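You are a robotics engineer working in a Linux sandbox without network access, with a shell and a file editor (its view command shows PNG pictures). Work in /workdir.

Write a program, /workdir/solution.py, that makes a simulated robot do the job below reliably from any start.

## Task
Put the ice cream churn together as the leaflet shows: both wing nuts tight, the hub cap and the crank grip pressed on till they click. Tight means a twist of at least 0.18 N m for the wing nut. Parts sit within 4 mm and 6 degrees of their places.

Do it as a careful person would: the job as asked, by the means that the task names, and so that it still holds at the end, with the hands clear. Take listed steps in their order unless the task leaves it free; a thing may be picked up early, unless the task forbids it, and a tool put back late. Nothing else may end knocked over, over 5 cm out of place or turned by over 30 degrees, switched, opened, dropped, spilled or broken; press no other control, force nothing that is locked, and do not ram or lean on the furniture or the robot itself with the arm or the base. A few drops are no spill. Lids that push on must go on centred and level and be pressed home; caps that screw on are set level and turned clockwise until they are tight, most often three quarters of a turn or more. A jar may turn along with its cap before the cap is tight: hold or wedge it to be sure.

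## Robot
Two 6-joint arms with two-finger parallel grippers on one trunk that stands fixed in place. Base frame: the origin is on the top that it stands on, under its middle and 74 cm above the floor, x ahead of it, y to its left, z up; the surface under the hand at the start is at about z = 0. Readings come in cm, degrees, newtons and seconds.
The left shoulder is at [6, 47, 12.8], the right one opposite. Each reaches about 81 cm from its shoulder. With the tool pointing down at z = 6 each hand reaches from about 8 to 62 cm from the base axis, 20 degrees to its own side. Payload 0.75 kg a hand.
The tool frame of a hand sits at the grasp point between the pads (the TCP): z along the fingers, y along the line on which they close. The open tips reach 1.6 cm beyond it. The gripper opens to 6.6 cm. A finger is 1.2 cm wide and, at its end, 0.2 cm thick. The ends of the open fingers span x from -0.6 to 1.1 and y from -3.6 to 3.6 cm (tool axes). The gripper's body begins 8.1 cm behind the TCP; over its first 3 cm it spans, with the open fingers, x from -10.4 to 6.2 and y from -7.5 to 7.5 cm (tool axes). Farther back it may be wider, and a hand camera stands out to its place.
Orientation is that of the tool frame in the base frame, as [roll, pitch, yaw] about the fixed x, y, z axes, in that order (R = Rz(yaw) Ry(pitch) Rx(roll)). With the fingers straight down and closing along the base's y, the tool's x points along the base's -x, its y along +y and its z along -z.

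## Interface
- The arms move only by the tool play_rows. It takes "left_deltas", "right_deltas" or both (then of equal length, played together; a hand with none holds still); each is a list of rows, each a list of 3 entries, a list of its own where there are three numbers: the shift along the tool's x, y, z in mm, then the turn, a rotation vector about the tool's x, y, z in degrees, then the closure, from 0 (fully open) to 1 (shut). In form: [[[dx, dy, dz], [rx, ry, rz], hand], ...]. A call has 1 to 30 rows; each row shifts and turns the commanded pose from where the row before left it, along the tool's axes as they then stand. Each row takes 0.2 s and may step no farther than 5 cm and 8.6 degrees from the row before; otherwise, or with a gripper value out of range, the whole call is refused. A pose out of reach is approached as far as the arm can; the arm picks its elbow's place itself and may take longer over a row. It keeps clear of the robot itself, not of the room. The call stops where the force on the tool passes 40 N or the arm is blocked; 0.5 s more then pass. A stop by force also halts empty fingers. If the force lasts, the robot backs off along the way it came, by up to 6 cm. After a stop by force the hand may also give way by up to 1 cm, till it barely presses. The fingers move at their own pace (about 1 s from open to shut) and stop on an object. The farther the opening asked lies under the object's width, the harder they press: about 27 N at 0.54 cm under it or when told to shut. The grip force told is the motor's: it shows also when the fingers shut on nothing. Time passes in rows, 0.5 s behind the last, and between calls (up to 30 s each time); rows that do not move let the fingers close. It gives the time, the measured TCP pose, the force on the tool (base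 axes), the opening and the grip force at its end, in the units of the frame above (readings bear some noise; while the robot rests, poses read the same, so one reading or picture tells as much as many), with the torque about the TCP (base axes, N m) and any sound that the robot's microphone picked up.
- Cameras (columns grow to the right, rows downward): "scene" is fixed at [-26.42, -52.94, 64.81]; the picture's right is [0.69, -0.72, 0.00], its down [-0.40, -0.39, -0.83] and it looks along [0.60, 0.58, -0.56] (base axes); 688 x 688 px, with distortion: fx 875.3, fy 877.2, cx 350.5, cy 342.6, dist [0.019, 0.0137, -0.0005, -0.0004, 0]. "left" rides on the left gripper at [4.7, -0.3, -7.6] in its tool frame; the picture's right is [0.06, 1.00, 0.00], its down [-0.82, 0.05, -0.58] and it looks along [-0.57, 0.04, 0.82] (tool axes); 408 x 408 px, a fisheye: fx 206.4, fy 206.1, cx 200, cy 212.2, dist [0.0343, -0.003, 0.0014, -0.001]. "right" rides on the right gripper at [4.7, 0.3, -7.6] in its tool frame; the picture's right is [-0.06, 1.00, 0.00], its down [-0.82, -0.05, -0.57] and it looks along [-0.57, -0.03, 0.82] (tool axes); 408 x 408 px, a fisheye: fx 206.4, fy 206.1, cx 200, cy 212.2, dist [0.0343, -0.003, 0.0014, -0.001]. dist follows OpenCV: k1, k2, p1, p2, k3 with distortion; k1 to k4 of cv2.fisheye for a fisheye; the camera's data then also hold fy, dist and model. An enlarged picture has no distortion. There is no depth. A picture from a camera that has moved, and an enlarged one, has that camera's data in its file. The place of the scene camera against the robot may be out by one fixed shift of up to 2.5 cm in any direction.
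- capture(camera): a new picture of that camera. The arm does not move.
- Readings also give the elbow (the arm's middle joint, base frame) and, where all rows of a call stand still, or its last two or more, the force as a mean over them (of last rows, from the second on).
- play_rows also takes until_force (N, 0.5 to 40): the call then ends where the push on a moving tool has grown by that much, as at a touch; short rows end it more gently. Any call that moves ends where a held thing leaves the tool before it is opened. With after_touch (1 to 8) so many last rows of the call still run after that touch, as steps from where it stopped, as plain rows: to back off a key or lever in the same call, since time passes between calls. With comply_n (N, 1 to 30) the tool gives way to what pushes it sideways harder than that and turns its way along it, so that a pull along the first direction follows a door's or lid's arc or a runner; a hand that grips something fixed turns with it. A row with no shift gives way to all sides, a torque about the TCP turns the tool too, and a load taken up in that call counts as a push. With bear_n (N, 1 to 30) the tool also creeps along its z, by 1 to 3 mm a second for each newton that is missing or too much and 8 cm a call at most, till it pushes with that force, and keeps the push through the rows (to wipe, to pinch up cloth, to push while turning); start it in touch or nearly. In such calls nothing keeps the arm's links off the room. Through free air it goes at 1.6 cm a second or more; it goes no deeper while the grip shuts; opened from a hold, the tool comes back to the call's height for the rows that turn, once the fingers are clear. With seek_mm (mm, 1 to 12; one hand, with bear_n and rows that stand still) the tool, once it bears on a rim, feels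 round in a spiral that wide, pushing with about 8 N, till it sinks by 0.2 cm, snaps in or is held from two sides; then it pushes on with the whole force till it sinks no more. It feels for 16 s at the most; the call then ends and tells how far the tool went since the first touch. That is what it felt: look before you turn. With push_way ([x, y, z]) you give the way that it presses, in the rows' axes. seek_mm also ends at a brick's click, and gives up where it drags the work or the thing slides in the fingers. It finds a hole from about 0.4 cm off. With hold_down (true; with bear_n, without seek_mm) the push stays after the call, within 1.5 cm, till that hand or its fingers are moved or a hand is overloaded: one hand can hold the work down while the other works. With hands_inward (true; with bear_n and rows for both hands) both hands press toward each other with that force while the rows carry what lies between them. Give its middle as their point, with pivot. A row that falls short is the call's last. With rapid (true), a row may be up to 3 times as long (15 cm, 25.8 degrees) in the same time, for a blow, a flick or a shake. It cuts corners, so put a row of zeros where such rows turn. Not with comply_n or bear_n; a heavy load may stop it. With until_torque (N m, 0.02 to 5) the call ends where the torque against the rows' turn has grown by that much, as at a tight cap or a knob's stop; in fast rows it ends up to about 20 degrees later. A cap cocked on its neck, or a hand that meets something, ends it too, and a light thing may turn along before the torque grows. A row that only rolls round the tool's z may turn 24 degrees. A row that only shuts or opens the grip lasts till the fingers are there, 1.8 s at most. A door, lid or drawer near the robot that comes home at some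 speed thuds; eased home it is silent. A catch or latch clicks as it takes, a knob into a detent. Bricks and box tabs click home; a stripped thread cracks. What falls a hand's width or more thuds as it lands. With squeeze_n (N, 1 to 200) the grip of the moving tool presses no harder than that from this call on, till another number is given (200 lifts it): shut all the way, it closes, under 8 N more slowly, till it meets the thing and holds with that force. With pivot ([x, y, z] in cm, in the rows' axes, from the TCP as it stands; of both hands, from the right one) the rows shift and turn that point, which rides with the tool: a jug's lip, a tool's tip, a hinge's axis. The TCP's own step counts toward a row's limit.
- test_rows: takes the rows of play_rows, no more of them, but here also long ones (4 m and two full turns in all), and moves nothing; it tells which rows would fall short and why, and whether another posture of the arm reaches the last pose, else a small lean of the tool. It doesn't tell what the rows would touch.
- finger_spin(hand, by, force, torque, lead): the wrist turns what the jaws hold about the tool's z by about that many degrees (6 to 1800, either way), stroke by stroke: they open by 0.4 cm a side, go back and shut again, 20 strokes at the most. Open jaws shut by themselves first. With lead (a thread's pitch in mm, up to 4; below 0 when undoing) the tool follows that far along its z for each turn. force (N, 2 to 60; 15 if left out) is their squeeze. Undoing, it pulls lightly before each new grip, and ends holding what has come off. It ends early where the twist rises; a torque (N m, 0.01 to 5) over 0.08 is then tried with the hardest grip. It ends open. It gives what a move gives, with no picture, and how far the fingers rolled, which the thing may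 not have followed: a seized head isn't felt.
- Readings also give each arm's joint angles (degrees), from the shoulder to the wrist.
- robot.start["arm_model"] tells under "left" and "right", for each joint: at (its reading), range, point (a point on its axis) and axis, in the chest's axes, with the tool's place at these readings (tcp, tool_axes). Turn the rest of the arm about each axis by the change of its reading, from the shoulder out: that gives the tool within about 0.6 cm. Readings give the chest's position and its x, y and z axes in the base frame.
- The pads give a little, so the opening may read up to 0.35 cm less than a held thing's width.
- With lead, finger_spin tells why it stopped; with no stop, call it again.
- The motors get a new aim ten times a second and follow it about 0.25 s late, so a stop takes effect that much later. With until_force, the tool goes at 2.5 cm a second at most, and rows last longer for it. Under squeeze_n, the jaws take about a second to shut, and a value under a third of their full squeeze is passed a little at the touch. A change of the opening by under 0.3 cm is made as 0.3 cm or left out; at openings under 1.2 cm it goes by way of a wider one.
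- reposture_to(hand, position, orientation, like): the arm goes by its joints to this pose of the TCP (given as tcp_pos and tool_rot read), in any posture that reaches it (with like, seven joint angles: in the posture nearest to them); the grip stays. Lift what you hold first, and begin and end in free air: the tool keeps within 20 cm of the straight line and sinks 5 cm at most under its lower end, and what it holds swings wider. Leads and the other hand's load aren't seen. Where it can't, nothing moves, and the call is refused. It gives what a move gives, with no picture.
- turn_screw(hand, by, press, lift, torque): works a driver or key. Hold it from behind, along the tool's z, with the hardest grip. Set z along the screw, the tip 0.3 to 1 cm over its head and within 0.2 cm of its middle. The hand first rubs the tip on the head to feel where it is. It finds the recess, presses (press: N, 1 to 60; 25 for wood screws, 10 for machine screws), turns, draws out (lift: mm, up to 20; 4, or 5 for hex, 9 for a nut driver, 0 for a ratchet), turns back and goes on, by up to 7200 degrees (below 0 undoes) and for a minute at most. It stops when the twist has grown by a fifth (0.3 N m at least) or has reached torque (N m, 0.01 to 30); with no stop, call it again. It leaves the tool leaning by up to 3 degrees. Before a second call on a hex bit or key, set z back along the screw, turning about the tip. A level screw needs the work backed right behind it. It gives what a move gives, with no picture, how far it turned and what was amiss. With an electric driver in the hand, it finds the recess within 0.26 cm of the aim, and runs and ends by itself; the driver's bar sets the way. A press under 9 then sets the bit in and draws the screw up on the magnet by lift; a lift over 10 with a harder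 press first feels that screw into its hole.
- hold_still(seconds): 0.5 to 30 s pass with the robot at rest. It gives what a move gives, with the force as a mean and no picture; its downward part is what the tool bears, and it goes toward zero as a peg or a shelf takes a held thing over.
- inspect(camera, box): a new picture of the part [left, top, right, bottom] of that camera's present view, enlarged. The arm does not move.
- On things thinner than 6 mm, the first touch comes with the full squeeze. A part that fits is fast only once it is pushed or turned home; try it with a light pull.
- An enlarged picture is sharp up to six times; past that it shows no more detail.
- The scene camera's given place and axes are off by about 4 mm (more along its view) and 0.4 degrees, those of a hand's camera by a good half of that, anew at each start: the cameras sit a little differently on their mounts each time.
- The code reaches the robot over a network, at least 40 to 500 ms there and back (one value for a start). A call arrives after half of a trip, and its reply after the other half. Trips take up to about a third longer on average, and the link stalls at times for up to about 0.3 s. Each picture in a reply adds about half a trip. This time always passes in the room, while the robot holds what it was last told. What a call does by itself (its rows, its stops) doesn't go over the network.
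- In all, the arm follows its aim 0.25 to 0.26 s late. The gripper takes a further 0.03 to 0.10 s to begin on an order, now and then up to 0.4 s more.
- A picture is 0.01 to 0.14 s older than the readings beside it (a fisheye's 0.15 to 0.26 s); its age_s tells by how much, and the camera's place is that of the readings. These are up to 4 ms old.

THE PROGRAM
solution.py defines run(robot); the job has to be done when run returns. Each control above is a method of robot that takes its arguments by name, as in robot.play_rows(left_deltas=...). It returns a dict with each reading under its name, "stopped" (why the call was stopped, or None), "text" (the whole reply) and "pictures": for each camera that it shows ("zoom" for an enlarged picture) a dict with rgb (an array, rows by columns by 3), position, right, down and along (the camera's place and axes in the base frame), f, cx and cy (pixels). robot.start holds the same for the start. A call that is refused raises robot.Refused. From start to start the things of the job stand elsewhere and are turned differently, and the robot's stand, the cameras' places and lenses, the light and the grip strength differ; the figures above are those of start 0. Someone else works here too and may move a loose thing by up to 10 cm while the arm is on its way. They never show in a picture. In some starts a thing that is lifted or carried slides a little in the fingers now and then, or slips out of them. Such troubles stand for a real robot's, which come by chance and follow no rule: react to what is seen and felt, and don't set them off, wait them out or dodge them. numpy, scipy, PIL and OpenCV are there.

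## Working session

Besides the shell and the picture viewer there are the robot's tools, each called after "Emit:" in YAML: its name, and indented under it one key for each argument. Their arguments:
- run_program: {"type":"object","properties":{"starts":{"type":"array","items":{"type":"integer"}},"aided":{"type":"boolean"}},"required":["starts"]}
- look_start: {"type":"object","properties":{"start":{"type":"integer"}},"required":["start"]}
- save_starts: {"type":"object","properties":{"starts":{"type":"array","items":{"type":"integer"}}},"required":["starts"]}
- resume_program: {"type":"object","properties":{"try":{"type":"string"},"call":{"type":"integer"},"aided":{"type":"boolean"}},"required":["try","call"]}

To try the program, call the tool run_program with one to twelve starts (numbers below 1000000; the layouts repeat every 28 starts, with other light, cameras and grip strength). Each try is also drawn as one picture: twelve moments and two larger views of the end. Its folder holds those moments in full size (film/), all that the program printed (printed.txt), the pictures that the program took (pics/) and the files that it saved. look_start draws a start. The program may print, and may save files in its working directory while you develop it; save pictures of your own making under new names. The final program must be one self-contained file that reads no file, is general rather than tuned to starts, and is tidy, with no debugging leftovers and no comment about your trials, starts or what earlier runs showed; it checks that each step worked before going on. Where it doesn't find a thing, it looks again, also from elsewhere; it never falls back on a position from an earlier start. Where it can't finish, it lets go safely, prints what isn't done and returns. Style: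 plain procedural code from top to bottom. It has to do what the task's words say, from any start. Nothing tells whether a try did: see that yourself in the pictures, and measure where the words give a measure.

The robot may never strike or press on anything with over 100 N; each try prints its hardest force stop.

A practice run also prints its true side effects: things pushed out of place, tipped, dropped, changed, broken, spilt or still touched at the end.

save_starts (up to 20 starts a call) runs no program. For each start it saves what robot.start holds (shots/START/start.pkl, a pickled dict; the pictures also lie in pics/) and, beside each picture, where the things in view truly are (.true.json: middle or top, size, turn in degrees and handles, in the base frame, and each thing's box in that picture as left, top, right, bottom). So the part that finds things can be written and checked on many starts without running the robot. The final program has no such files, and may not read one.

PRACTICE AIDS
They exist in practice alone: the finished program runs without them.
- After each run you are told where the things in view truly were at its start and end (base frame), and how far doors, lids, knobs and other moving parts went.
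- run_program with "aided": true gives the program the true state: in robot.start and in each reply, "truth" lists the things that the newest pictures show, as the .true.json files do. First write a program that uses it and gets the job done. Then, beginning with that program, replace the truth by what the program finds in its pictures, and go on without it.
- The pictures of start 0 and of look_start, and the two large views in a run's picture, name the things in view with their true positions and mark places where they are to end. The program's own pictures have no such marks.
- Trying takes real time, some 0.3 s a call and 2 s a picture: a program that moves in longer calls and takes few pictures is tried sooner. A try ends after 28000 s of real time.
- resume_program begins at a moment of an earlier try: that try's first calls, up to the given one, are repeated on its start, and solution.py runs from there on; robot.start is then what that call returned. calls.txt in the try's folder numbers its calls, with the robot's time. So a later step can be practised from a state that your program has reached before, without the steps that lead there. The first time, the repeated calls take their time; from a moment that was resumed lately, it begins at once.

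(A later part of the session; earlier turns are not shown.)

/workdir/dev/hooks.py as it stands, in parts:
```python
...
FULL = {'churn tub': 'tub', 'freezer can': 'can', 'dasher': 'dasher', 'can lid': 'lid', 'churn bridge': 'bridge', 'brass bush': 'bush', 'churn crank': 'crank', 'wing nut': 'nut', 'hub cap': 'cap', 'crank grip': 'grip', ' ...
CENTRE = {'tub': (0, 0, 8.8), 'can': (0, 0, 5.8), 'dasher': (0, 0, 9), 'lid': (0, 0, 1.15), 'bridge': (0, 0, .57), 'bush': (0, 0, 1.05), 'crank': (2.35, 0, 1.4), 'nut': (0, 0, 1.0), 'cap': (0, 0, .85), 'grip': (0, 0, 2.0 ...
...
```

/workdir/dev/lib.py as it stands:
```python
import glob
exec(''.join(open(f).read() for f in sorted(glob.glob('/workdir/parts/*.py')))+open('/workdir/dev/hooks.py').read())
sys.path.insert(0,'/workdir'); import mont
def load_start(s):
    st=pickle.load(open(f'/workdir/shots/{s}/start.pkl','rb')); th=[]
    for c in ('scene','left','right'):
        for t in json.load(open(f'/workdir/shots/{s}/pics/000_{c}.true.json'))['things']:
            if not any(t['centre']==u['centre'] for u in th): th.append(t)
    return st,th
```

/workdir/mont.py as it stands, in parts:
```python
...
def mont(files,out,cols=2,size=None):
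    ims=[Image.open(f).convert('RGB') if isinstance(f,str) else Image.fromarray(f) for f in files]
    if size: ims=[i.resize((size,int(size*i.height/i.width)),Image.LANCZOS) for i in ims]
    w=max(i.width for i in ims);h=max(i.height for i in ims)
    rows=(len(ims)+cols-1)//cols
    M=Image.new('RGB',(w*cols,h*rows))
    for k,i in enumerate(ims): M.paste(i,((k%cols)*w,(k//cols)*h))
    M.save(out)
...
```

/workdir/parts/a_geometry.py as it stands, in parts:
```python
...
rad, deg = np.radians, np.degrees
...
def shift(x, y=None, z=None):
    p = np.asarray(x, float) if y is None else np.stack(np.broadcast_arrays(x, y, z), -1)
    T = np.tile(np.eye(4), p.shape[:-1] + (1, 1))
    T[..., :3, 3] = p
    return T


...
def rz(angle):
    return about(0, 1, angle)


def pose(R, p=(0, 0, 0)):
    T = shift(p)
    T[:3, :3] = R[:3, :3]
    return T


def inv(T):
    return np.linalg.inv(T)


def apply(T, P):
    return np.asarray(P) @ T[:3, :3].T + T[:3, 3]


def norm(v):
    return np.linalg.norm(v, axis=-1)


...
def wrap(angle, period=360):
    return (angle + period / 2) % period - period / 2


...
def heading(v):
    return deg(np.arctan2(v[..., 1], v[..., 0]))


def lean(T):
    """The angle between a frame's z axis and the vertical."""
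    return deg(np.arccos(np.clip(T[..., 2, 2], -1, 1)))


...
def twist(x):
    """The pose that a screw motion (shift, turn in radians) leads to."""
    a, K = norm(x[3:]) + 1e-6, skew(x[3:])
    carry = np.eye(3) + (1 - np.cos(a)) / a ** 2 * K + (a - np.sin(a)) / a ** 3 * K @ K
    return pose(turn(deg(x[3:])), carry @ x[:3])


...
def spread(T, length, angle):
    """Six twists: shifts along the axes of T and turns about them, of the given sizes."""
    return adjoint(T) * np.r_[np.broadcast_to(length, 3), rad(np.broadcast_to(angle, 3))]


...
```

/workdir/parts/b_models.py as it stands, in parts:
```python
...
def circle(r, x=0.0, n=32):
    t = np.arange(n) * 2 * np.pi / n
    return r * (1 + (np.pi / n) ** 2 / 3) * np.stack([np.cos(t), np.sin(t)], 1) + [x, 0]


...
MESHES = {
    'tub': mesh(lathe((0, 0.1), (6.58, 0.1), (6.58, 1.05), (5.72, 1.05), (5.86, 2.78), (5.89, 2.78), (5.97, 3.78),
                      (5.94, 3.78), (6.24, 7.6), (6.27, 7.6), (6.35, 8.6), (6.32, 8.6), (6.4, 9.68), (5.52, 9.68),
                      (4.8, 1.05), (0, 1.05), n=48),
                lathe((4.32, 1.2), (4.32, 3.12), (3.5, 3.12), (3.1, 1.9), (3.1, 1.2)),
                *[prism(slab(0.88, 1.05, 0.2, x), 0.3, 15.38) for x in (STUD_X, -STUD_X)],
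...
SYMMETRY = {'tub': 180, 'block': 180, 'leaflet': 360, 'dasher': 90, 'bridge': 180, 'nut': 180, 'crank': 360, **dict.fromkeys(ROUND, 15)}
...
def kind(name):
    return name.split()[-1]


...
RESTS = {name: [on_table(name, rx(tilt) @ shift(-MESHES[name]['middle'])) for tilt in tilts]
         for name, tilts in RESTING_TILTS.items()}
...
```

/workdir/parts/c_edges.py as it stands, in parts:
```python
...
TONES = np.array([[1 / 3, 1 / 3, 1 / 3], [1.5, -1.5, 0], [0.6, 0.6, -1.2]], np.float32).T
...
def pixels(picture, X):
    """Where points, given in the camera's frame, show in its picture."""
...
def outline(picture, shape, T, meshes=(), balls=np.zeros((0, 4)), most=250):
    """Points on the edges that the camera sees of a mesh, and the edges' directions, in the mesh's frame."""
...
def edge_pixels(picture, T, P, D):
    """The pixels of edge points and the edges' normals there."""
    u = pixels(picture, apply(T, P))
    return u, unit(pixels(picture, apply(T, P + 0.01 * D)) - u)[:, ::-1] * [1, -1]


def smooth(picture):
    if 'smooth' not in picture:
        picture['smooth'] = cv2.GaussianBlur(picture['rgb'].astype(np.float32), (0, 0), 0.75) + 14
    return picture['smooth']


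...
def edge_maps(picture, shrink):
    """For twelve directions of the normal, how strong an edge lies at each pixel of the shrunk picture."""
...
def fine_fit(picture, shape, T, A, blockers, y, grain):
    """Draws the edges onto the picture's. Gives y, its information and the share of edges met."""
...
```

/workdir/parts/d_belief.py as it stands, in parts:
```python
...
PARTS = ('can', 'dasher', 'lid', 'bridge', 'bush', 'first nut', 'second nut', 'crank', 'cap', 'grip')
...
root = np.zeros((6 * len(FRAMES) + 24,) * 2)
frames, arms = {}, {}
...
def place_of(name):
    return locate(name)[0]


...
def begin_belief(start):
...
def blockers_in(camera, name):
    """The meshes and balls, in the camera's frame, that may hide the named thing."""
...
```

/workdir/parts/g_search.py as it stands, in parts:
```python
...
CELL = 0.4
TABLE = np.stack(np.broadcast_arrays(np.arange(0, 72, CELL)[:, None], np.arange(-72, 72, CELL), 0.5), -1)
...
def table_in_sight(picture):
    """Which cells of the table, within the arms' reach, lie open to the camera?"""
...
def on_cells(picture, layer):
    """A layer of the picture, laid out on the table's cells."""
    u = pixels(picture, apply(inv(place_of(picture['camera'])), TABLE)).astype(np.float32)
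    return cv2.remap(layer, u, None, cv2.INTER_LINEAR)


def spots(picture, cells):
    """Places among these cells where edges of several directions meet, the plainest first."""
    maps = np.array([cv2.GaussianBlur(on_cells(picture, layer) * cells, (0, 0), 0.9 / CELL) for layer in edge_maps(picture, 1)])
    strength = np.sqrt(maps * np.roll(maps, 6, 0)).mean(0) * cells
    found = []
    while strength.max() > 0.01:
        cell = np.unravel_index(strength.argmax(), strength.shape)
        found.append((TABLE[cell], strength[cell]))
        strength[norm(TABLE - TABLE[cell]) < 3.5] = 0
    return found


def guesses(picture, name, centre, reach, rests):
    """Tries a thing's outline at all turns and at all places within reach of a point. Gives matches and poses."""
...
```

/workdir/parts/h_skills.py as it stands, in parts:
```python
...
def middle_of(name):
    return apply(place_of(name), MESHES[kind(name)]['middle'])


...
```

```bash
cd /workdir; grep -l Traceback runs/028*/log.txt; cat > dev/sd.py <<'EOF'
exec(open('/workdir/dev/lib.py').read())
CFG={}
def load(s): return pickle.load(open(f'/workdir/runs/028_start{s}/data.pkl','rb'))
def enter(d):
    root[:]=d['root']; frames.clear(); frames.update({k:dict(v) for k,v in d['frames'].items()}); arms.update(d['arms']); return dict(d['pic'])
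SS=[30,31,33,36,39,42,45,49,52,55]
EOF
cat > dev/t6.py <<'EOF'
exec(open('/workdir/dev/sd.py').read())
ims=[]
for s in SS:
    for d in load(s):
        if d['tag'] not in('whole','scene'): continue
        pic=enter(d); true={n:middle_of(n) for n in PARTS}
        for n in ('lid','bush','first nut','second nut','crank','cap','grip'): frames.pop(n)
        t=time.time(); cells=table_in_sight(pic); sp=spots(pic,cells); t=time.time()-t
        out=[]
        for n in ('lid','bush','first nut','second nut','crank','cap','grip'):
            i,j=((true[n]-TABLE[0,0])[:2]/CELL).round().astype(int)
            if cells[i-3:i+4,j-3:j+4].all():
                k=[k for k,(p,v) in enumerate(sp) if norm((p-true[n])[:2])<3]
                out.append('%s %s'%(kind(n),'%.0f'%(sp[k[0]][1]*1000) if k else 'MISS'))
        false=[v for p,v in sp if min(norm((p-q)[:2]) for q in true.values())>5]
        if s in (30,31,42,52): print(s,d['tag'],'%.1fs'%t,out,'false',np.round(np.array(false)*1000).astype(int)[:14],len(false))
        if s==31:
            im=(on_cells(pic,pic['rgb'])*(0.4+0.6*cells[...,None])).astype(np.uint8); im=cv2.resize(im,None,fx=2,fy=2)
            for p,v in sp: cv2.circle(im,tuple(((p-TABLE[0,0])[1::-1]/CELL*2).astype(int)),int(v*100)+3,(0,255,0),1)
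            ims.append(im[::-1,::-1].copy())
mont.mont(ims[:6],'/workdir/pics/a.png',2)
EOF
python dev/t6.py
```

```text
30 scene 0.6s ['lid 261', 'bush 405', 'nut 370', 'nut 332', 'crank 280', 'cap 321', 'grip 202'] false [467 467 420 401 397 391 389 376 374 351 350 345 327 319] 196
30 whole 0.2s ['bush 362', 'nut 436'] false [349 342 323 280 230 189 156 147 136 104  91  88  77  76] 54
30 whole 0.2s ['bush 327', 'nut 371', 'nut 423', 'cap 284', 'grip 267'] false [511 429 414 394 377 369 335 328 314 310 305 283 280 269] 67
30 whole 0.3s ['lid 286', 'nut 298', 'nut 395', 'crank 399', 'cap 411', 'grip 240'] false [562 504 444 422 387 366 335 291 274 207 198 173 170 157] 66
30 whole 0.3s [] false [382 378 367 319 309 306 297 294 278 271 260 252 213 213] 110
30 whole 0.3s ['nut 334', 'grip 349'] false [382 358 316 287 279 250 249 240 212 212 195 183 138 135] 84
30 whole 0.3s ['crank 282', 'cap 416'] false [587 578 557 516 497 450 419 407 404 381 380 368 355 352] 127
31 scene 0.5s ['lid 399', 'bush 381', 'nut 470', 'crank 456', 'cap 424', 'grip 395'] false [480 430 424 385 362 337 326 302 300 284 277 275 265 258] 175
31 whole 0.2s [] false [197 181 152 136 135 131 108 106 102 102 100  99  89  86] 72
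31 whole 0.2s ['cap 417'] false [336 190 169  90  90  89  84  74  69  65  51  50  47  42] 49
31 whole 0.2s ['lid 347', 'bush 319'] false [159 114  83  77  60  59  51  50  48  43  41  40  39  36] 59
31 whole 0.2s ['nut 340', 'crank 329', 'cap 341', 'grip 389'] false [308 289 273 270 240 209 164 135 130 128 127 114 103  89] 79
31 whole 0.2s ['cap 287'] false [114 108  84  68  68  63  60  58  56  55  55  54  54  50] 39
31 whole 0.2s ['lid 344', 'nut 341', 'crank 401', 'cap 305', 'grip 236'] false [253 201 107 106  86  82  81  72  57  52  50  48  47  47] 47
42 scene 0.5s ['lid 361', 'nut 380', 'nut 392', 'crank 446'] false [414 387 312 309 307 295 250 249 233 228 201 195 184 177] 173
42 whole 0.2s [] false [199 153 152 138 128 123 122 120 113 104 104 102 100  99] 76
42 whole 0.2s ['lid 458', 'nut 459'] false [341 315 231 211 177 159 115 111 108 105  83  73  73  73] 61
42 whole 0.2s ['bush 382', 'nut 350'] false [322 182 148 123 121 116 100  98  82  80  78  75  72  71] 70
42 whole 0.3s ['lid 358', 'nut 341', 'crank 306', 'cap 318', 'grip 387'] false [297 295 240 218 172 164 151 122 100  92  92  85  85  80] 85
42 whole 0.2s ['lid 272', 'nut 356', 'nut 298'] false [179 118  87  84  74  72  67  60  60  60  48  47  47  45] 53
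42 whole 0.2s ['lid 360', 'nut 380', 'crank 365', 'cap 278'] false [103  74  72  68  63  62  59  58  52  52  49  48  47  47] 52
52 scene 0.6s ['lid 390', 'bush 471', 'nut 438', 'nut 439', 'crank 414', 'cap 374', 'grip 366'] false [432 418 370 331 330 298 287 267 261 255 247 204 197 192] 275
52 whole 0.3s [] false [228 191 191 167 160 150 142 134 133 122 119 105 104 104] 133
52 whole 0.3s ['lid 346', 'bush 417', 'nut 446', 'grip 323'] false [332 322 155 154 132 116 113 108 102 100  99  93  93  92] 105
52 whole 0.3s ['lid 393', 'bush 474'] false [362 214 137 125 103  99  97  94  87  85  81  78  73  70] 105
52 whole 0.3s ['nut 345', 'crank 354', 'grip 344'] false [312 301 239 223 205 192 161 143 134 124 116 104  99  98] 92
52 whole 0.3s ['lid 318', 'bush 336', 'nut 363', 'grip 303'] false [221  92  85  80  80  76  72  65  64  63  61  60  57  56] 82
52 whole 0.3s ['lid 399', 'bush 458', 'nut 399', 'crank 338', 'cap 348', 'grip 237'] false [92 87 86 73 73 65 60 60 58 57 56 55 53 52] 75
```

View /workdir/pics/a.png

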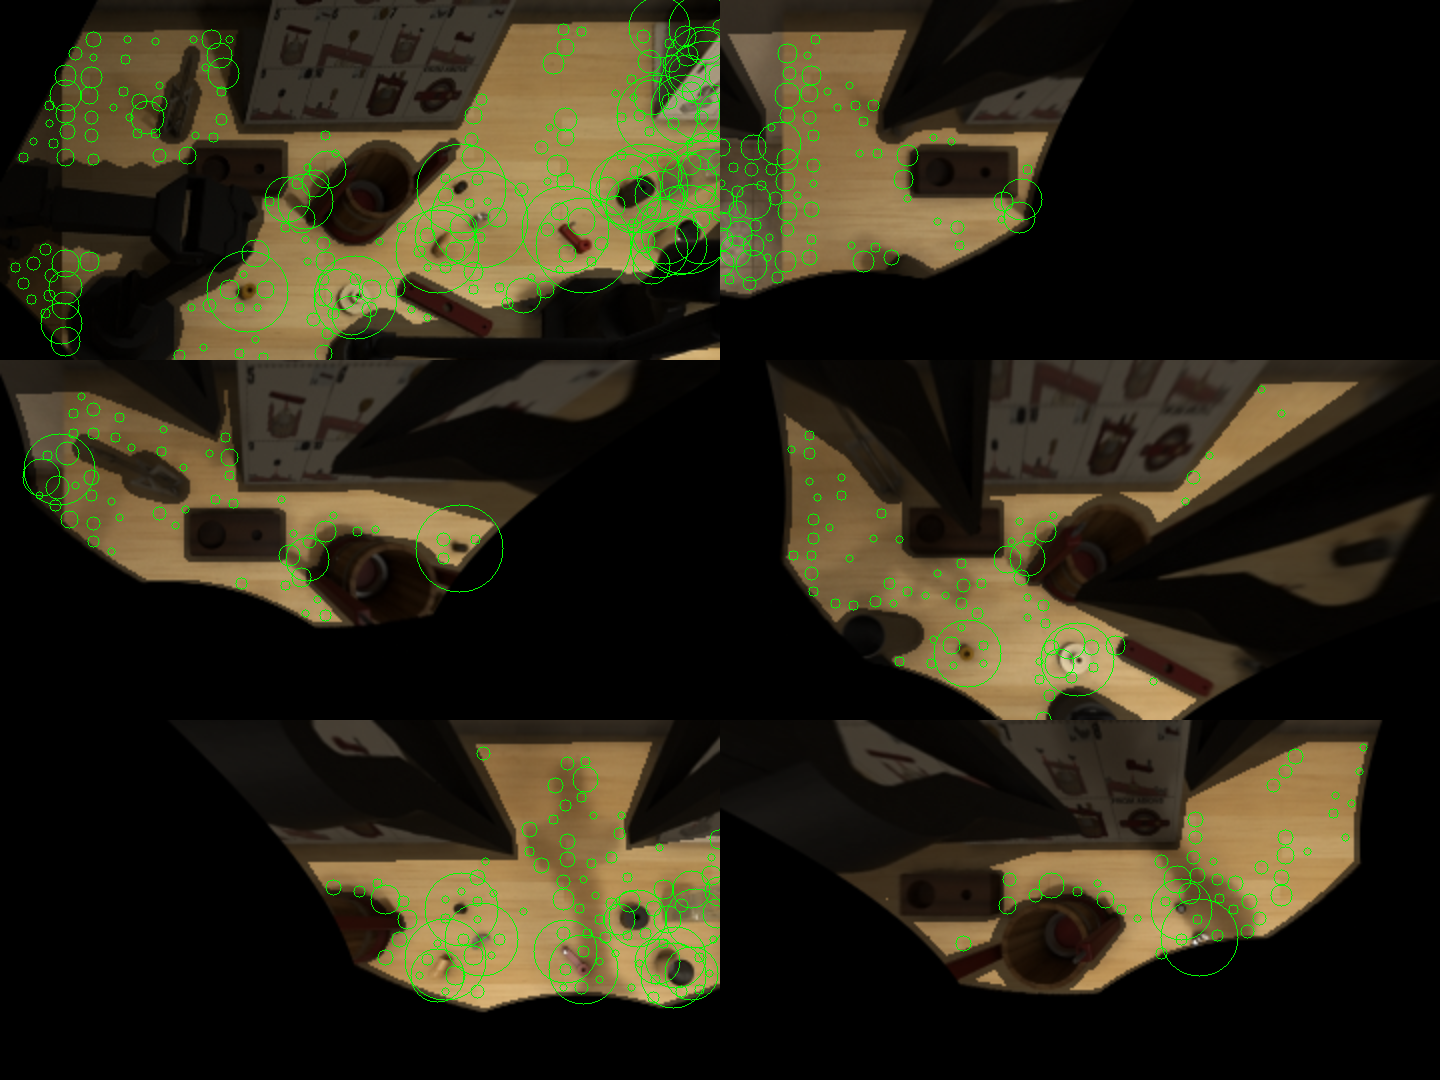

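```bash
cd /workdir; cat >> parts/g_search.py <<'EOF'


def tone_of(picture, name, T):
    """The colour of a thing at this pose, against that of the table round it."""
    shape, T = MESHES[kind(name)], inv(place_of(picture['camera'])) @ T
    corners = pixels(picture, apply(T, shape['points'])).clip(-2000, 2000).round().astype(np.int32)
    mask = np.zeros(picture['rgb'].shape[:2], np.uint8)
    for face in shape['faces']:
        cv2.fillConvexPoly(mask, corners[face], 1)
    apart = cv2.distanceTransform(1 - mask, cv2.DIST_L2, 3)
    tones = np.log(smooth(picture)) @ TONES
    return np.median(tones[apart == 0], 0) - np.median(tones[(apart > 0) & (apart < 0.6 * np.sqrt(mask.sum()) + 2)], 0)


def refined(picture, name, T):
    """Fits a guess closely, keeping it nearly on the table. Gives the share of its edges met, and its pose."""
    shape, view = MESHES[kind(name)], inv(place_of(picture['camera']))
    middle = view @ shift(apply(T, shape['middle']))
    A = spread(middle, (0.3, 0.3, 0.7), (2, 2, 5))
    if abs(T[2, 2]) < 0.5:
        A = np.linalg.cholesky(A @ A.T + np.outer(*[spread(view @ T, 0, 12)[:, 5]] * 2))
    y, _, score = fine_fit(picture, shape, view @ T, A, blockers_in(picture['camera'], name), np.zeros(6), 3)
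    return score or 0, inv(view) @ twist(A @ y) @ view @ T
EOF
cat > dev/t7.py <<'EOF'
exec(open('/workdir/dev/sd.py').read())
SM=('lid','bush','nut','crank','cap','grip'); tones={}; rng=np.random.default_rng(0)
for s in SS[int(sys.argv[1])::2]:
    for d in load(s):
        if d['tag'] in('whole','scene'): continue
        pic=enter(d); n=d['tag']; T0=place_of(n); c=middle_of(n)+rng.normal(0,.6,3)
        for m in PARTS:
            if kind(m) in SM or m==n: frames.pop(m)
        t=time.time(); res=[]
        for k in (SM if kind(n) in SM else [n]):
            g=sorted(guesses(pic,k,c,3,RESTS[k]),key=lambda g:-g[0])[:3]
            f=max([refined(pic,k,T)+(m,) for m,T in g],key=lambda g:g[0])
            res.append((k,f[0],f[2],tone_of(pic,k,f[1]),f[1]))
        me=[r for r in res if r[0]==kind(n)][0]
        print(s,n,'%.1fs'%(time.time()-t),'%.2f/%.2f'%me[1:3],me[3],'off %.1f lean %.0f'%(norm(apply(me[4],MESHES[kind(n)]['middle'])-apply(T0,MESHES[kind(n)]['middle'])),lean(me[4])),' '.join('%s %.2f'%r[:2] for r in res if r is not me))
EOF
(python dev/t7.py 0 > /tmp/a.txt & OMP_NUM_THREADS=1 python dev/t7.py 1 > /tmp/b.txt; wait); cat /tmp/a.txt /tmp/b.txt | sed 's/first //;s/second //' | sort -k2,2 -s
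```

```text
30 bridge 0.1s 0.79/0.86 [-0.72  1.03  0.16] off 0.5 lean 3 
33 bridge 0.1s 0.84/0.72 [-0.78  0.86  0.14] off 0.2 lean 1 
39 bridge 0.1s 0.80/0.85 [-0.49  0.63 -0.02] off 0.7 lean 3 
45 bridge 0.1s 0.75/0.78 [-0.77  1.02  0.15] off 0.6 lean 3 
52 bridge 0.1s 0.79/0.85 [-0.8   1.05  0.2 ] off 0.3 lean 5 
31 bridge 0.1s 0.80/0.82 [-0.25  0.36 -0.16] off 0.1 lean 2 
36 bridge 0.1s 0.80/0.82 [-0.8   1.12  0.23] off 0.2 lean 1 
42 bridge 0.1s 0.82/0.84 [-0.72  1.04  0.24] off 0.4 lean 1 
49 bridge 0.1s 0.81/0.78 [-0.68  0.99  0.14] off 0.1 lean 0 
55 bridge 0.1s 0.80/0.60 [-0.75  0.96  0.15] off 0.8 lean 1 
30 bush 0.9s 0.73/0.83 [-0.63  0.19  0.91] off 0.4 lean 1 lid 0.14 nut 0.34 crank 0.34 cap 0.40 grip 0.44
33 bush 0.9s 0.78/0.83 [-0.79  0.22  0.93] off 0.2 lean 1 lid 0.26 nut 0.46 crank 0.58 cap 0.40 grip 0.48
39 bush 0.8s 0.73/0.79 [-0.94  0.2   0.88] off 0.3 lean 1 lid 0.28 nut 0.54 crank 0.32 cap 0.55 grip 0.52
45 bush 1.3s 0.74/0.90 [-0.26  0.16  0.87] off 0.5 lean 2 lid 0.31 nut 0.48 crank 0.36 cap 0.43 grip 0.51
52 bush 0.9s 0.76/0.88 [-0.88  0.2   0.91] off 0.8 lean 2 lid 0.24 nut 0.40 crank 0.27 cap 0.41 grip 0.51
31 bush 1.2s 0.77/0.89 [-0.58  0.15  0.85] off 0.3 lean 2 lid 0.31 nut 0.49 crank 0.40 cap 0.39 grip 0.52
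36 bush 0.9s 0.77/0.89 [-0.64  0.16  0.84] off 0.3 lean 5 lid 0.33 nut 0.35 crank 0.46 cap 0.39 grip 0.50
42 bush 0.9s 0.81/0.89 [ 0.52 -0.14  0.32] off 0.5 lean 1 lid 0.28 nut 0.46 crank 0.37 cap 0.33 grip 0.55
49 bush 1.0s 0.68/0.73 [-0.6   0.22  0.94] off 0.4 lean 92 lid 0.14 nut 0.34 crank 0.13 cap 0.52 grip 0.41
55 bush 1.2s 0.75/0.82 [-0.67  0.19  0.88] off 0.2 lean 2 lid 0.29 nut 0.48 crank 0.33 cap 0.42 grip 0.56
30 can 0.2s 0.64/0.71 [-0.93 -0.18 -0.38] off 0.4 lean 0 
33 can 0.1s 0.65/0.81 [-0.78 -0.18 -0.38] off 0.2 lean 1 
45 can 0.2s 0.63/0.79 [-0.83 -0.18 -0.38] off 0.4 lean 0 
52 can 0.1s 0.73/0.84 [-0.65 -0.18 -0.42] off 0.6 lean 0 
31 can 0.2s 0.63/0.77 [-0.87 -0.17 -0.37] off 0.3 lean 1 
36 can 0.1s 0.65/0.74 [-0.86 -0.2  -0.41] off 0.2 lean 0 
42 can 0.2s 0.78/0.84 [-1.21 -0.18 -0.36] off 0.3 lean 0 
49 can 0.1s 0.79/0.86 [-1.11 -0.19 -0.39] off 0.3 lean 0 
55 can 0.1s 0.64/0.75 [-0.95 -0.17 -0.35] off 0.3 lean 1 
30 cap 1.0s 0.77/0.87 [-0.97 -0.14 -0.34] off 0.1 lean 179 lid 0.09 bush 0.32 nut 0.20 crank 0.15 grip 0.18
33 cap 1.0s 0.82/0.87 [-0.98 -0.13 -0.34] off 0.2 lean 180 lid 0.08 bush 0.31 nut 0.22 crank 0.12 grip 0.22
39 cap 1.1s 0.80/0.85 [-0.9  -0.12 -0.29] off 0.9 lean 0 lid 0.09 bush 0.40 nut 0.27 crank 0.24 grip 0.21
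45 cap 1.2s 0.72/0.76 [-0.94 -0.08 -0.25] off 0.4 lean 2 lid 0.07 bush 0.29 nut 0.30 crank 0.28 grip 0.25
31 cap 1.2s 0.80/0.84 [-0.73 -0.13 -0.29] off 0.1 lean 0 lid 0.09 bush 0.43 nut 0.19 crank 0.13 grip 0.23
36 cap 0.9s 0.78/0.86 [-0.95 -0.12 -0.31] off 0.4 lean 179 lid 0.11 bush 0.30 nut 0.24 crank 0.18 grip 0.23
49 cap 1.5s 0.81/0.87 [-0.98 -0.12 -0.35] off 0.1 lean 0 lid 0.09 bush 0.39 nut 0.29 crank 0.15 grip 0.34
55 cap 0.9s 0.84/0.90 [-0.97 -0.15 -0.33] off 0.5 lean 179 lid 0.11 bush 0.50 nut 0.20 crank 0.19 grip 0.20
30 crank 1.3s 0.72/0.71 [-0.63  0.73  0.05] off 1.1 lean 1 lid 0.21 bush 0.39 nut 0.29 cap 0.44 grip 0.40
33 crank 0.9s 0.77/0.81 [-0.77  1.03  0.17] off 0.4 lean 1 lid 0.25 bush 0.48 nut 0.33 cap 0.51 grip 0.49
39 crank 1.0s 0.73/0.85 [-0.73  0.99  0.12] off 1.2 lean 0 lid 0.24 bush 0.40 nut 0.23 cap 0.48 grip 0.40
45 crank 1.3s 0.73/0.82 [-0.66  0.76  0.06] off 0.2 lean 0 lid 0.24 bush 0.33 nut 0.44 cap 0.44 grip 0.42
52 crank 1.2s 0.73/0.84 [-0.76  0.58  0.04] off 0.8 lean 2 lid 0.26 bush 0.32 nut 0.41 cap 0.39 grip 0.48
31 crank 1.1s 0.76/0.69 [-0.16  0.21 -0.25] off 0.7 lean 1 lid 0.25 bush 0.35 nut 0.42 cap 0.60 grip 0.44
36 crank 1.0s 0.73/0.82 [-0.21  0.29 -0.16] off 0.3 lean 1 lid 0.16 bush 0.39 nut 0.38 cap 0.51 grip 0.38
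42 crank 0.9s 0.77/0.77 [-0.46  0.46 -0.1 ] off 0.8 lean 1 lid 0.27 bush 0.45 nut 0.36 cap 0.47 grip 0.52
49 crank 1.0s 0.75/0.85 [-0.78  1.03  0.17] off 0.4 lean 1 lid 0.22 bush 0.40 nut 0.36 cap 0.46 grip 0.42
55 crank 1.3s 0.75/0.82 [-0.24  0.31 -0.16] off 0.1 lean 1 lid 0.26 bush 0.47 nut 0.43 cap 0.64 grip 0.54
30 dasher 0.1s 0.67/0.66 [-0.13 -0.08 -0.15] off 0.2 lean 1 
33 dasher 0.1s 0.67/0.71 [-0.23 -0.05 -0.11] off 0.1 lean 1 
39 dasher 0.1s 0.72/0.74 [ 0.08 -0.16 -0.3 ] off 0.5 lean 1 
52 dasher 0.2s 0.61/0.73 [-0.04 -0.08 -0.19] off 0.4 lean 0 
31 dasher 0.2s 0.19/0.62 [-0.26  0.    0.  ] off 6.3 lean 90 
36 dasher 0.1s 0.69/0.68 [-0.2  -0.05 -0.13] off 0.3 lean 1 
42 dasher 0.2s 0.68/0.67 [-0.32 -0.04 -0.08] off 0.4 lean 1 
49 dasher 0.2s 0.76/0.79 [-0.51  0.   -0.01] off 0.2 lean 1 
55 dasher 0.2s 0.67/0.71 [-0.36 -0.04 -0.08] off 0.3 lean 0 
30 grip 1.1s 0.65/0.71 [-0.17  0.08  0.14] off 0.1 lean 86 lid 0.18 bush 0.45 nut 0.44 crank 0.28 cap 0.47
33 grip 0.9s 0.71/0.62 [-0.14  0.1   0.17] off 0.1 lean 86 lid 0.12 bush 0.41 nut 0.35 crank 0.14 cap 0.32
39 grip 1.3s 0.71/0.65 [-0.2   0.1   0.16] off 0.2 lean 85 lid 0.11 bush 0.35 nut 0.32 crank 0.22 cap 0.42
45 grip 1.0s 0.63/0.74 [-0.1   0.08  0.13] off 0.2 lean 84 lid 0.12 bush 0.51 nut 0.25 crank 0.15 cap 0.41
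52 grip 1.1s 0.63/0.57 [-0.12  0.06  0.1 ] off 0.8 lean 85 lid 0.12 bush 0.33 nut 0.35 crank 0.20 cap 0.32
36 grip 1.2s 0.64/0.71 [-0.19  0.11  0.17] off 0.2 lean 85 lid 0.07 bush 0.37 nut 0.23 crank 0.16 cap 0.41
49 grip 1.0s 0.70/0.66 [-0.13  0.09  0.15] off 0.1 lean 86 lid 0.16 bush 0.56 nut 0.27 crank 0.24 cap 0.53
55 grip 1.1s 0.68/0.58 [-0.17  0.09  0.14] off 0.1 lean 85 lid 0.14 bush 0.40 nut 0.30 crank 0.23 cap 0.38
30 lid 1.1s 0.76/0.82 [ 0.12 -0.11 -0.13] off 0.1 lean 0 bush 0.53 nut 0.31 crank 0.36 cap 0.45 grip 0.41
33 lid 1.1s 0.80/0.79 [ 0.21 -0.12 -0.18] off 0.1 lean 0 bush 0.56 nut 0.32 crank 0.27 cap 0.44 grip 0.47
39 lid 0.9s 0.72/0.79 [ 0.12 -0.11 -0.14] off 0.3 lean 0 bush 0.44 nut 0.22 crank 0.27 cap 0.31 grip 0.35
45 lid 1.0s 0.74/0.81 [ 0.22 -0.14 -0.16] off 0.2 lean 0 bush 0.55 nut 0.24 crank 0.33 cap 0.31 grip 0.36
52 lid 0.9s 0.71/0.79 [ 0.16 -0.13 -0.14] off 0.4 lean 1 bush 0.41 nut 0.22 crank 0.29 cap 0.31 grip 0.37
31 lid 1.3s 0.72/0.77 [ 0.2  -0.11 -0.17] off 0.1 lean 0 bush 0.39 nut 0.30 crank 0.14 cap 0.37 grip 0.33
36 lid 1.2s 0.79/0.79 [ 0.2  -0.11 -0.19] off 0.2 lean 0 bush 0.59 nut 0.27 crank 0.26 cap 0.41 grip 0.46
42 lid 0.9s 0.79/0.83 [ 0.31 -0.17 -0.25] off 0.5 lean 0 bush 0.70 nut 0.27 crank 0.11 cap 0.43 grip 0.36
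49 lid 1.0s 0.75/0.80 [ 0.17 -0.09 -0.15] off 0.2 lean 0 bush 0.51 nut 0.26 crank 0.17 cap 0.33 grip 0.29
30 nut 1.0s 0.75/0.63 [ 0.06 -0.21 -0.4 ] off 0.4 lean 89 lid 0.12 bush 0.36 crank 0.18 cap 0.41 grip 0.18
30 nut 1.0s 0.73/0.78 [-0.19 -0.19 -0.38] off 0.2 lean 90 lid 0.10 bush 0.27 crank 0.12 cap 0.34 grip 0.21
33 nut 1.2s 0.76/0.80 [ 0.49 -0.23 -0.49] off 0.4 lean 91 lid 0.12 bush 0.36 crank 0.20 cap 0.43 grip 0.31
33 nut 1.0s 0.77/0.76 [-0.13 -0.16 -0.34] off 0.3 lean 90 lid 0.12 bush 0.40 crank 0.20 cap 0.43 grip 0.26
39 nut 1.0s 0.73/0.79 [-0.15 -0.2  -0.38] off 0.3 lean 89 lid 0.09 bush 0.32 crank 0.21 cap 0.37 grip 0.23
39 nut 0.9s 0.72/0.67 [-0.05 -0.21 -0.41] off 0.7 lean 90 lid 0.11 bush 0.32 crank 0.23 cap 0.36 grip 0.29
45 nut 1.1s 0.75/0.83 [ 0.08 -0.22 -0.43] off 0.7 lean 89 lid 0.09 bush 0.37 crank 0.15 cap 0.38 grip 0.23
52 nut 1.0s 0.71/0.69 [-0.41 -0.1  -0.19] off 0.5 lean 89 lid 0.13 bush 0.29 crank 0.24 cap 0.37 grip 0.30
52 nut 1.4s 0.80/0.77 [ 0.51 -0.25 -0.48] off 0.3 lean 89 lid 0.10 bush 0.37 crank 0.15 cap 0.39 grip 0.23
31 nut 1.1s 0.70/0.69 [-0.26 -0.18 -0.37] off 0.4 lean 90 lid 0.10 bush 0.35 crank 0.18 cap 0.39 grip 0.24
31 nut 1.2s 0.76/0.69 [ 0.26 -0.2  -0.4 ] off 0.3 lean 92 lid 0.13 bush 0.47 crank 0.30 cap 0.34 grip 0.32
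36 nut 1.0s 0.68/0.77 [-0.17 -0.19 -0.39] off 0.4 lean 93 lid 0.08 bush 0.36 crank 0.13 cap 0.23 grip 0.19
36 nut 0.9s 0.71/0.80 [ 0.04 -0.23 -0.43] off 0.6 lean 87 lid 0.07 bush 0.41 crank 0.13 cap 0.30 grip 0.20
42 nut 0.9s 0.68/0.76 [-0.31 -0.16 -0.32] off 0.6 lean 90 lid 0.18 bush 0.36 crank 0.24 cap 0.35 grip 0.26
42 nut 0.9s 0.64/0.68 [-0.32 -0.2  -0.4 ] off 0.7 lean 86 lid 0.11 bush 0.42 crank 0.15 cap 0.34 grip 0.23
49 nut 1.2s 0.79/0.82 [ 0.29 -0.21 -0.41] off 0.3 lean 90 lid 0.13 bush 0.47 crank 0.22 cap 0.37 grip 0.33
49 nut 1.0s 0.77/0.68 [ 0.45 -0.23 -0.44] off 0.8 lean 92 lid 0.12 bush 0.44 crank 0.13 cap 0.45 grip 0.24
55 nut 1.3s 0.73/0.77 [ 0.28 -0.24 -0.45] off 0.6 lean 89 lid 0.11 bush 0.39 crank 0.26 cap 0.47 grip 0.31
55 nut 1.3s 0.72/0.76 [ 0.21 -0.25 -0.46] off 0.3 lean 91 lid 0.12 bush 0.47 crank 0.29 cap 0.44 grip 0.33
```

```bash
cd /workdir; python - <<'EOF'
p='/workdir/parts/g_search.py'; s=open(p).read()
a=s.index('def spots(picture'); b=s.index('def tone_of(')
s=s[:a]+'''def spots(picture, apart):
    """Places on the open table where edges of several directions meet, the plainest first."""
    cells = table_in_sight(picture)
    maps = np.array([cv2.GaussianBlur(on_cells(picture, layer) * cells, (0, 0), 0.9 / CELL) for layer in edge_maps(picture, 1)])
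    strength = np.sqrt(maps * np.roll(maps, 6, 0)).mean(0) * cells
    found = []
    while strength.max() > 0.15:
        found.append(TABLE.reshape(-1, 3)[strength.argmax()])
        strength[norm(TABLE - found[-1]) < apart] = 0
    return found


def guesses(picture, name, centre, reach):
    """Tries a thing's outline, however it may rest, at all places within reach of a point. Gives matches and poses."""
    shape, view = MESHES[kind(name)], inv(place_of(picture['camera']))
    scale = picture['f'] / norm(apply(view, centre))
    shrink = int(np.clip(scale * shape['radius'] / 13, 1, 5))
    maps, step = edge_maps(picture, shrink), 1.7 * shrink / scale
    offsets = np.stack(np.meshgrid(*[np.arange(-reach, reach + step, step)] * 2, [0]), -1).reshape(-1, 3)
    found = []
    for rest in RESTS[kind(name)]:
        period = SYMMETRY[kind(name)] if abs(rest[2, 2]) > 0.9 else 360
        for yaw in np.arange(0, period, min(deg(2 * step / shape['radius']), 15)):
            T = shift(centre * (1, 1, 0)) @ rz(yaw) @ rest
            P, D = outline(picture, shape, view @ T, most=60)
            if len(P) < 12:
                continue
            bins = np.round(heading(edge_pixels(picture, view @ T, P, D)[1]) / 15).astype(int) % 12
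            u = (pixels(picture, (apply(view @ T, P) + (offsets @ view[:3, :3].T)[:, None]).astype(np.float32)) + 0.5) / shrink
            inside = ((u > 0) & (u < maps.shape[1])).all(-1)
            u = u.astype(int) * inside[..., None]
            match = np.where(inside, maps[bins, u[..., 1], u[..., 0]], 0.3).mean(1)
            found.append((match.max(), shift(offsets[match.argmax()]) @ T))
    return found


'''+s[b:]
open(p,'w').write(s)
EOF
cat > dev/t8.py <<'EOF'
exec(open('/workdir/dev/sd.py').read())
name=sys.argv[1]
L=json.load(open('/workdir/dev/layouts.json'))
for s in range(int(sys.argv[2]),28,int(sys.argv[3])):
    st,th=load_start(s); th=th+L[str(s)]
    t=[t for t in th if FULL.get(t['name'])==name]
    out=[]
    for cam in ('scene','left','right'):
        begin_belief(st); t0=time.time()
        pic=dict(st['pictures'][cam],camera=cam if cam=='scene' else cam+' camera')
        g=[x for c in spots(pic,10) if abs(c[1])<50 and c[0]>(35 if name=='leaflet' else 0) for x in guesses(pic,name,c,8)]
        g=sorted(g,key=lambda g:-g[0])[:12]
        if not g: out.append('-'); continue
        f=[refined(pic,name,T)+(m,) for m,T in g]; k=int(np.argmax([x[0] for x in f])); f=f[k]
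        e=(apply(f[1],CENTRE[name])-t[0]['centre'])[:2] if t else apply(f[1],CENTRE[name])[:2]
        out.append('#%d %.2f/%.2f %s %s %.0fs'%(k,f[0],f[2],e.round(1),'y%.0f'%wrap(heading(f[1][:3,0])-t[0]['yaw'],SYMMETRY[name]) if t else 'abs',time.time()-t0))
    print(s,' | '.join(out),flush=True)
EOF
export OMP_NUM_THREADS=1; (python dev/t8.py leaflet 0 2 > /tmp/a.txt & python dev/t8.py tub 0 2 > /tmp/b.txt; wait); cat /tmp/a.txt /tmp/b.txt
```

```text
0 #0 0.78/0.69 [ 1.2 -0.3] y1 1s | #4 0.65/0.77 [21.9 14.4] y-162 1s | #0 0.35/0.80 [-18.3  16.3] y-36 1s
2 #4 0.77/0.74 [63.3 25.8] abs 1s | #4 0.45/0.81 [44.8 11.7] abs 1s | #1 0.65/0.68 [ 61.2 -47.3] abs 1s
4 #0 0.63/0.78 [-20.1  -9.7] y-180 1s | #1 0.72/0.81 [-12.8 -26.7] y-24 1s | #1 0.69/0.77 [-14.5  14.5] y20 1s
6 #0 0.50/0.67 [-28.5  30. ] y-97 1s | #5 0.76/0.79 [1.5 9.3] y-7 1s | #4 0.76/0.79 [ -3.3 -16.3] y-22 1s
8 #0 0.70/0.77 [ 0.3 -1.2] y3 1s | #11 0.71/0.75 [ 1.1 11. ] y3 1s | #11 0.63/0.76 [  4.6 -20. ] y-170 1s
10 #3 0.61/0.73 [-19.2  -4.3] y-177 1s | #8 0.57/0.69 [4.2 7.6] y-34 1s | #5 0.35/0.77 [-24.1  34.8] y170 0s
12 #1 0.78/0.80 [62.5  1.1] abs 1s | #7 0.65/0.79 [50.7  1.3] abs 0s | #2 0.40/0.86 [39.4 11.4] abs 0s
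14 #6 0.82/0.73 [0.1 0.3] y0 1s | #10 0.74/0.80 [-1.2 -2.1] y-9 1s | #5 0.79/0.76 [-22.9   8.9] y179 1s
16 #4 0.60/0.82 [-20.6 -10.6] y-180 1s | #6 0.56/0.77 [12.4  3.1] y-18 1s | #3 0.65/0.80 [-33.3  16.8] y-159 1s
18 #3 0.51/0.68 [61.8 -3.5] abs 1s | #11 0.48/0.72 [47.  8.] abs 0s | #6 0.66/0.74 [48.  13.3] abs 1s
20 #0 0.81/0.79 [63.5 -5.9] abs 1s | #11 0.45/0.68 [26.5  9. ] abs 0s | #11 0.58/0.67 [56.8 -7.5] abs 1s
22 #9 0.79/0.76 [1.9 0.8] y1 1s | #10 0.70/0.74 [0.7 1.2] y3 1s | #7 0.49/0.80 [-10.9   8.4] y5 1s
24 #0 0.73/0.74 [-0.1  1. ] y1 1s | #1 0.57/0.75 [5.2 5. ] y-16 1s | #9 0.64/0.79 [  0.8 -18.1] y-167 1s
26 #0 0.81/0.77 [0.9 1.4] y0 1s | #9 0.64/0.72 [-21.2  23.7] y178 1s | #0 0.45/0.84 [-27.6   8.9] y-50 1s
0 #2 0.75/0.85 [ 1.2 -0.2] y-0 2s | #6 0.72/0.79 [ 0.8 -2.9] y5 1s | #0 0.73/0.82 [ 1.2 -0.6] y-2 1s
2 #5 0.77/0.71 [1.  1.6] y0 1s | #2 0.71/0.79 [0.3 0.7] y2 1s | #10 0.20/0.48 [ 21.  -51.9] y-58 1s
4 #6 0.76/0.84 [ 0.1 -1.5] y0 1s | #0 0.77/0.85 [0.7 1.5] y-0 1s | #0 0.75/0.83 [ 1.6 -1.4] y-3 1s
6 #6 0.74/0.86 [ 0.9 -0.3] y0 1s | #1 0.78/0.88 [0.8 1.1] y2 1s | #5 0.75/0.86 [-1.  -0.3] y3 1s
8 #5 0.75/0.83 [ 0.3 -0.6] y1 2s | #0 0.78/0.84 [0.4 0.1] y-1 1s | #0 0.71/0.80 [-0.  -1.4] y4 1s
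10 #0 0.73/0.81 [ 0.5 -0.9] y0 1s | #11 0.77/0.74 [-0.3 -0. ] y-1 1s | #4 0.58/0.69 [ 1.7 -2. ] y-7 1s
12 #6 0.75/0.83 [ 1.9 -0.2] y1 2s | #2 0.32/0.63 [25.7 30.3] y-78 1s | #1 0.70/0.89 [1.2 0.2] y-2 1s
14 #4 0.74/0.77 [0.4 0.8] y0 1s | #10 0.77/0.84 [-0.4  0.4] y-4 1s | #8 0.70/0.88 [ 1.6 -0.6] y1 1s
16 #3 0.76/0.88 [-1.7 -1.1] y0 2s | #7 0.78/0.84 [-0.6 -0.6] y-3 1s | #0 0.72/0.89 [-1.1 -0.6] y2 1s
18 #6 0.74/0.80 [0.6 1.3] y0 2s | #0 0.66/0.88 [1.9 0.2] y-16 1s | #6 0.72/0.86 [-0.9 -1.9] y1 1s
20 #5 0.78/0.83 [ 0.7 -0.8] y-0 2s | #3 0.64/0.81 [0.6 2.3] y-47 1s | #2 0.71/0.88 [-2.  2.] y-0 1s
22 #10 0.74/0.85 [2.1 0.6] y-0 1s | #0 0.73/0.77 [0.9 0.2] y4 1s | #11 0.75/0.74 [-0.5 -1.2] y-1 1s
24 #8 0.74/0.81 [0.1 0.8] y1 1s | #0 0.71/0.85 [2.  1.6] y-1 1s | #6 0.35/0.66 [ 54.4 -33.9] y44 1s
26 #0 0.76/0.89 [0.8 1.2] y0 2s | #2 0.79/0.88 [-1.4 -0.6] y-3 1s | #8 0.71/0.84 [-0.  0.] y-0 1s
```

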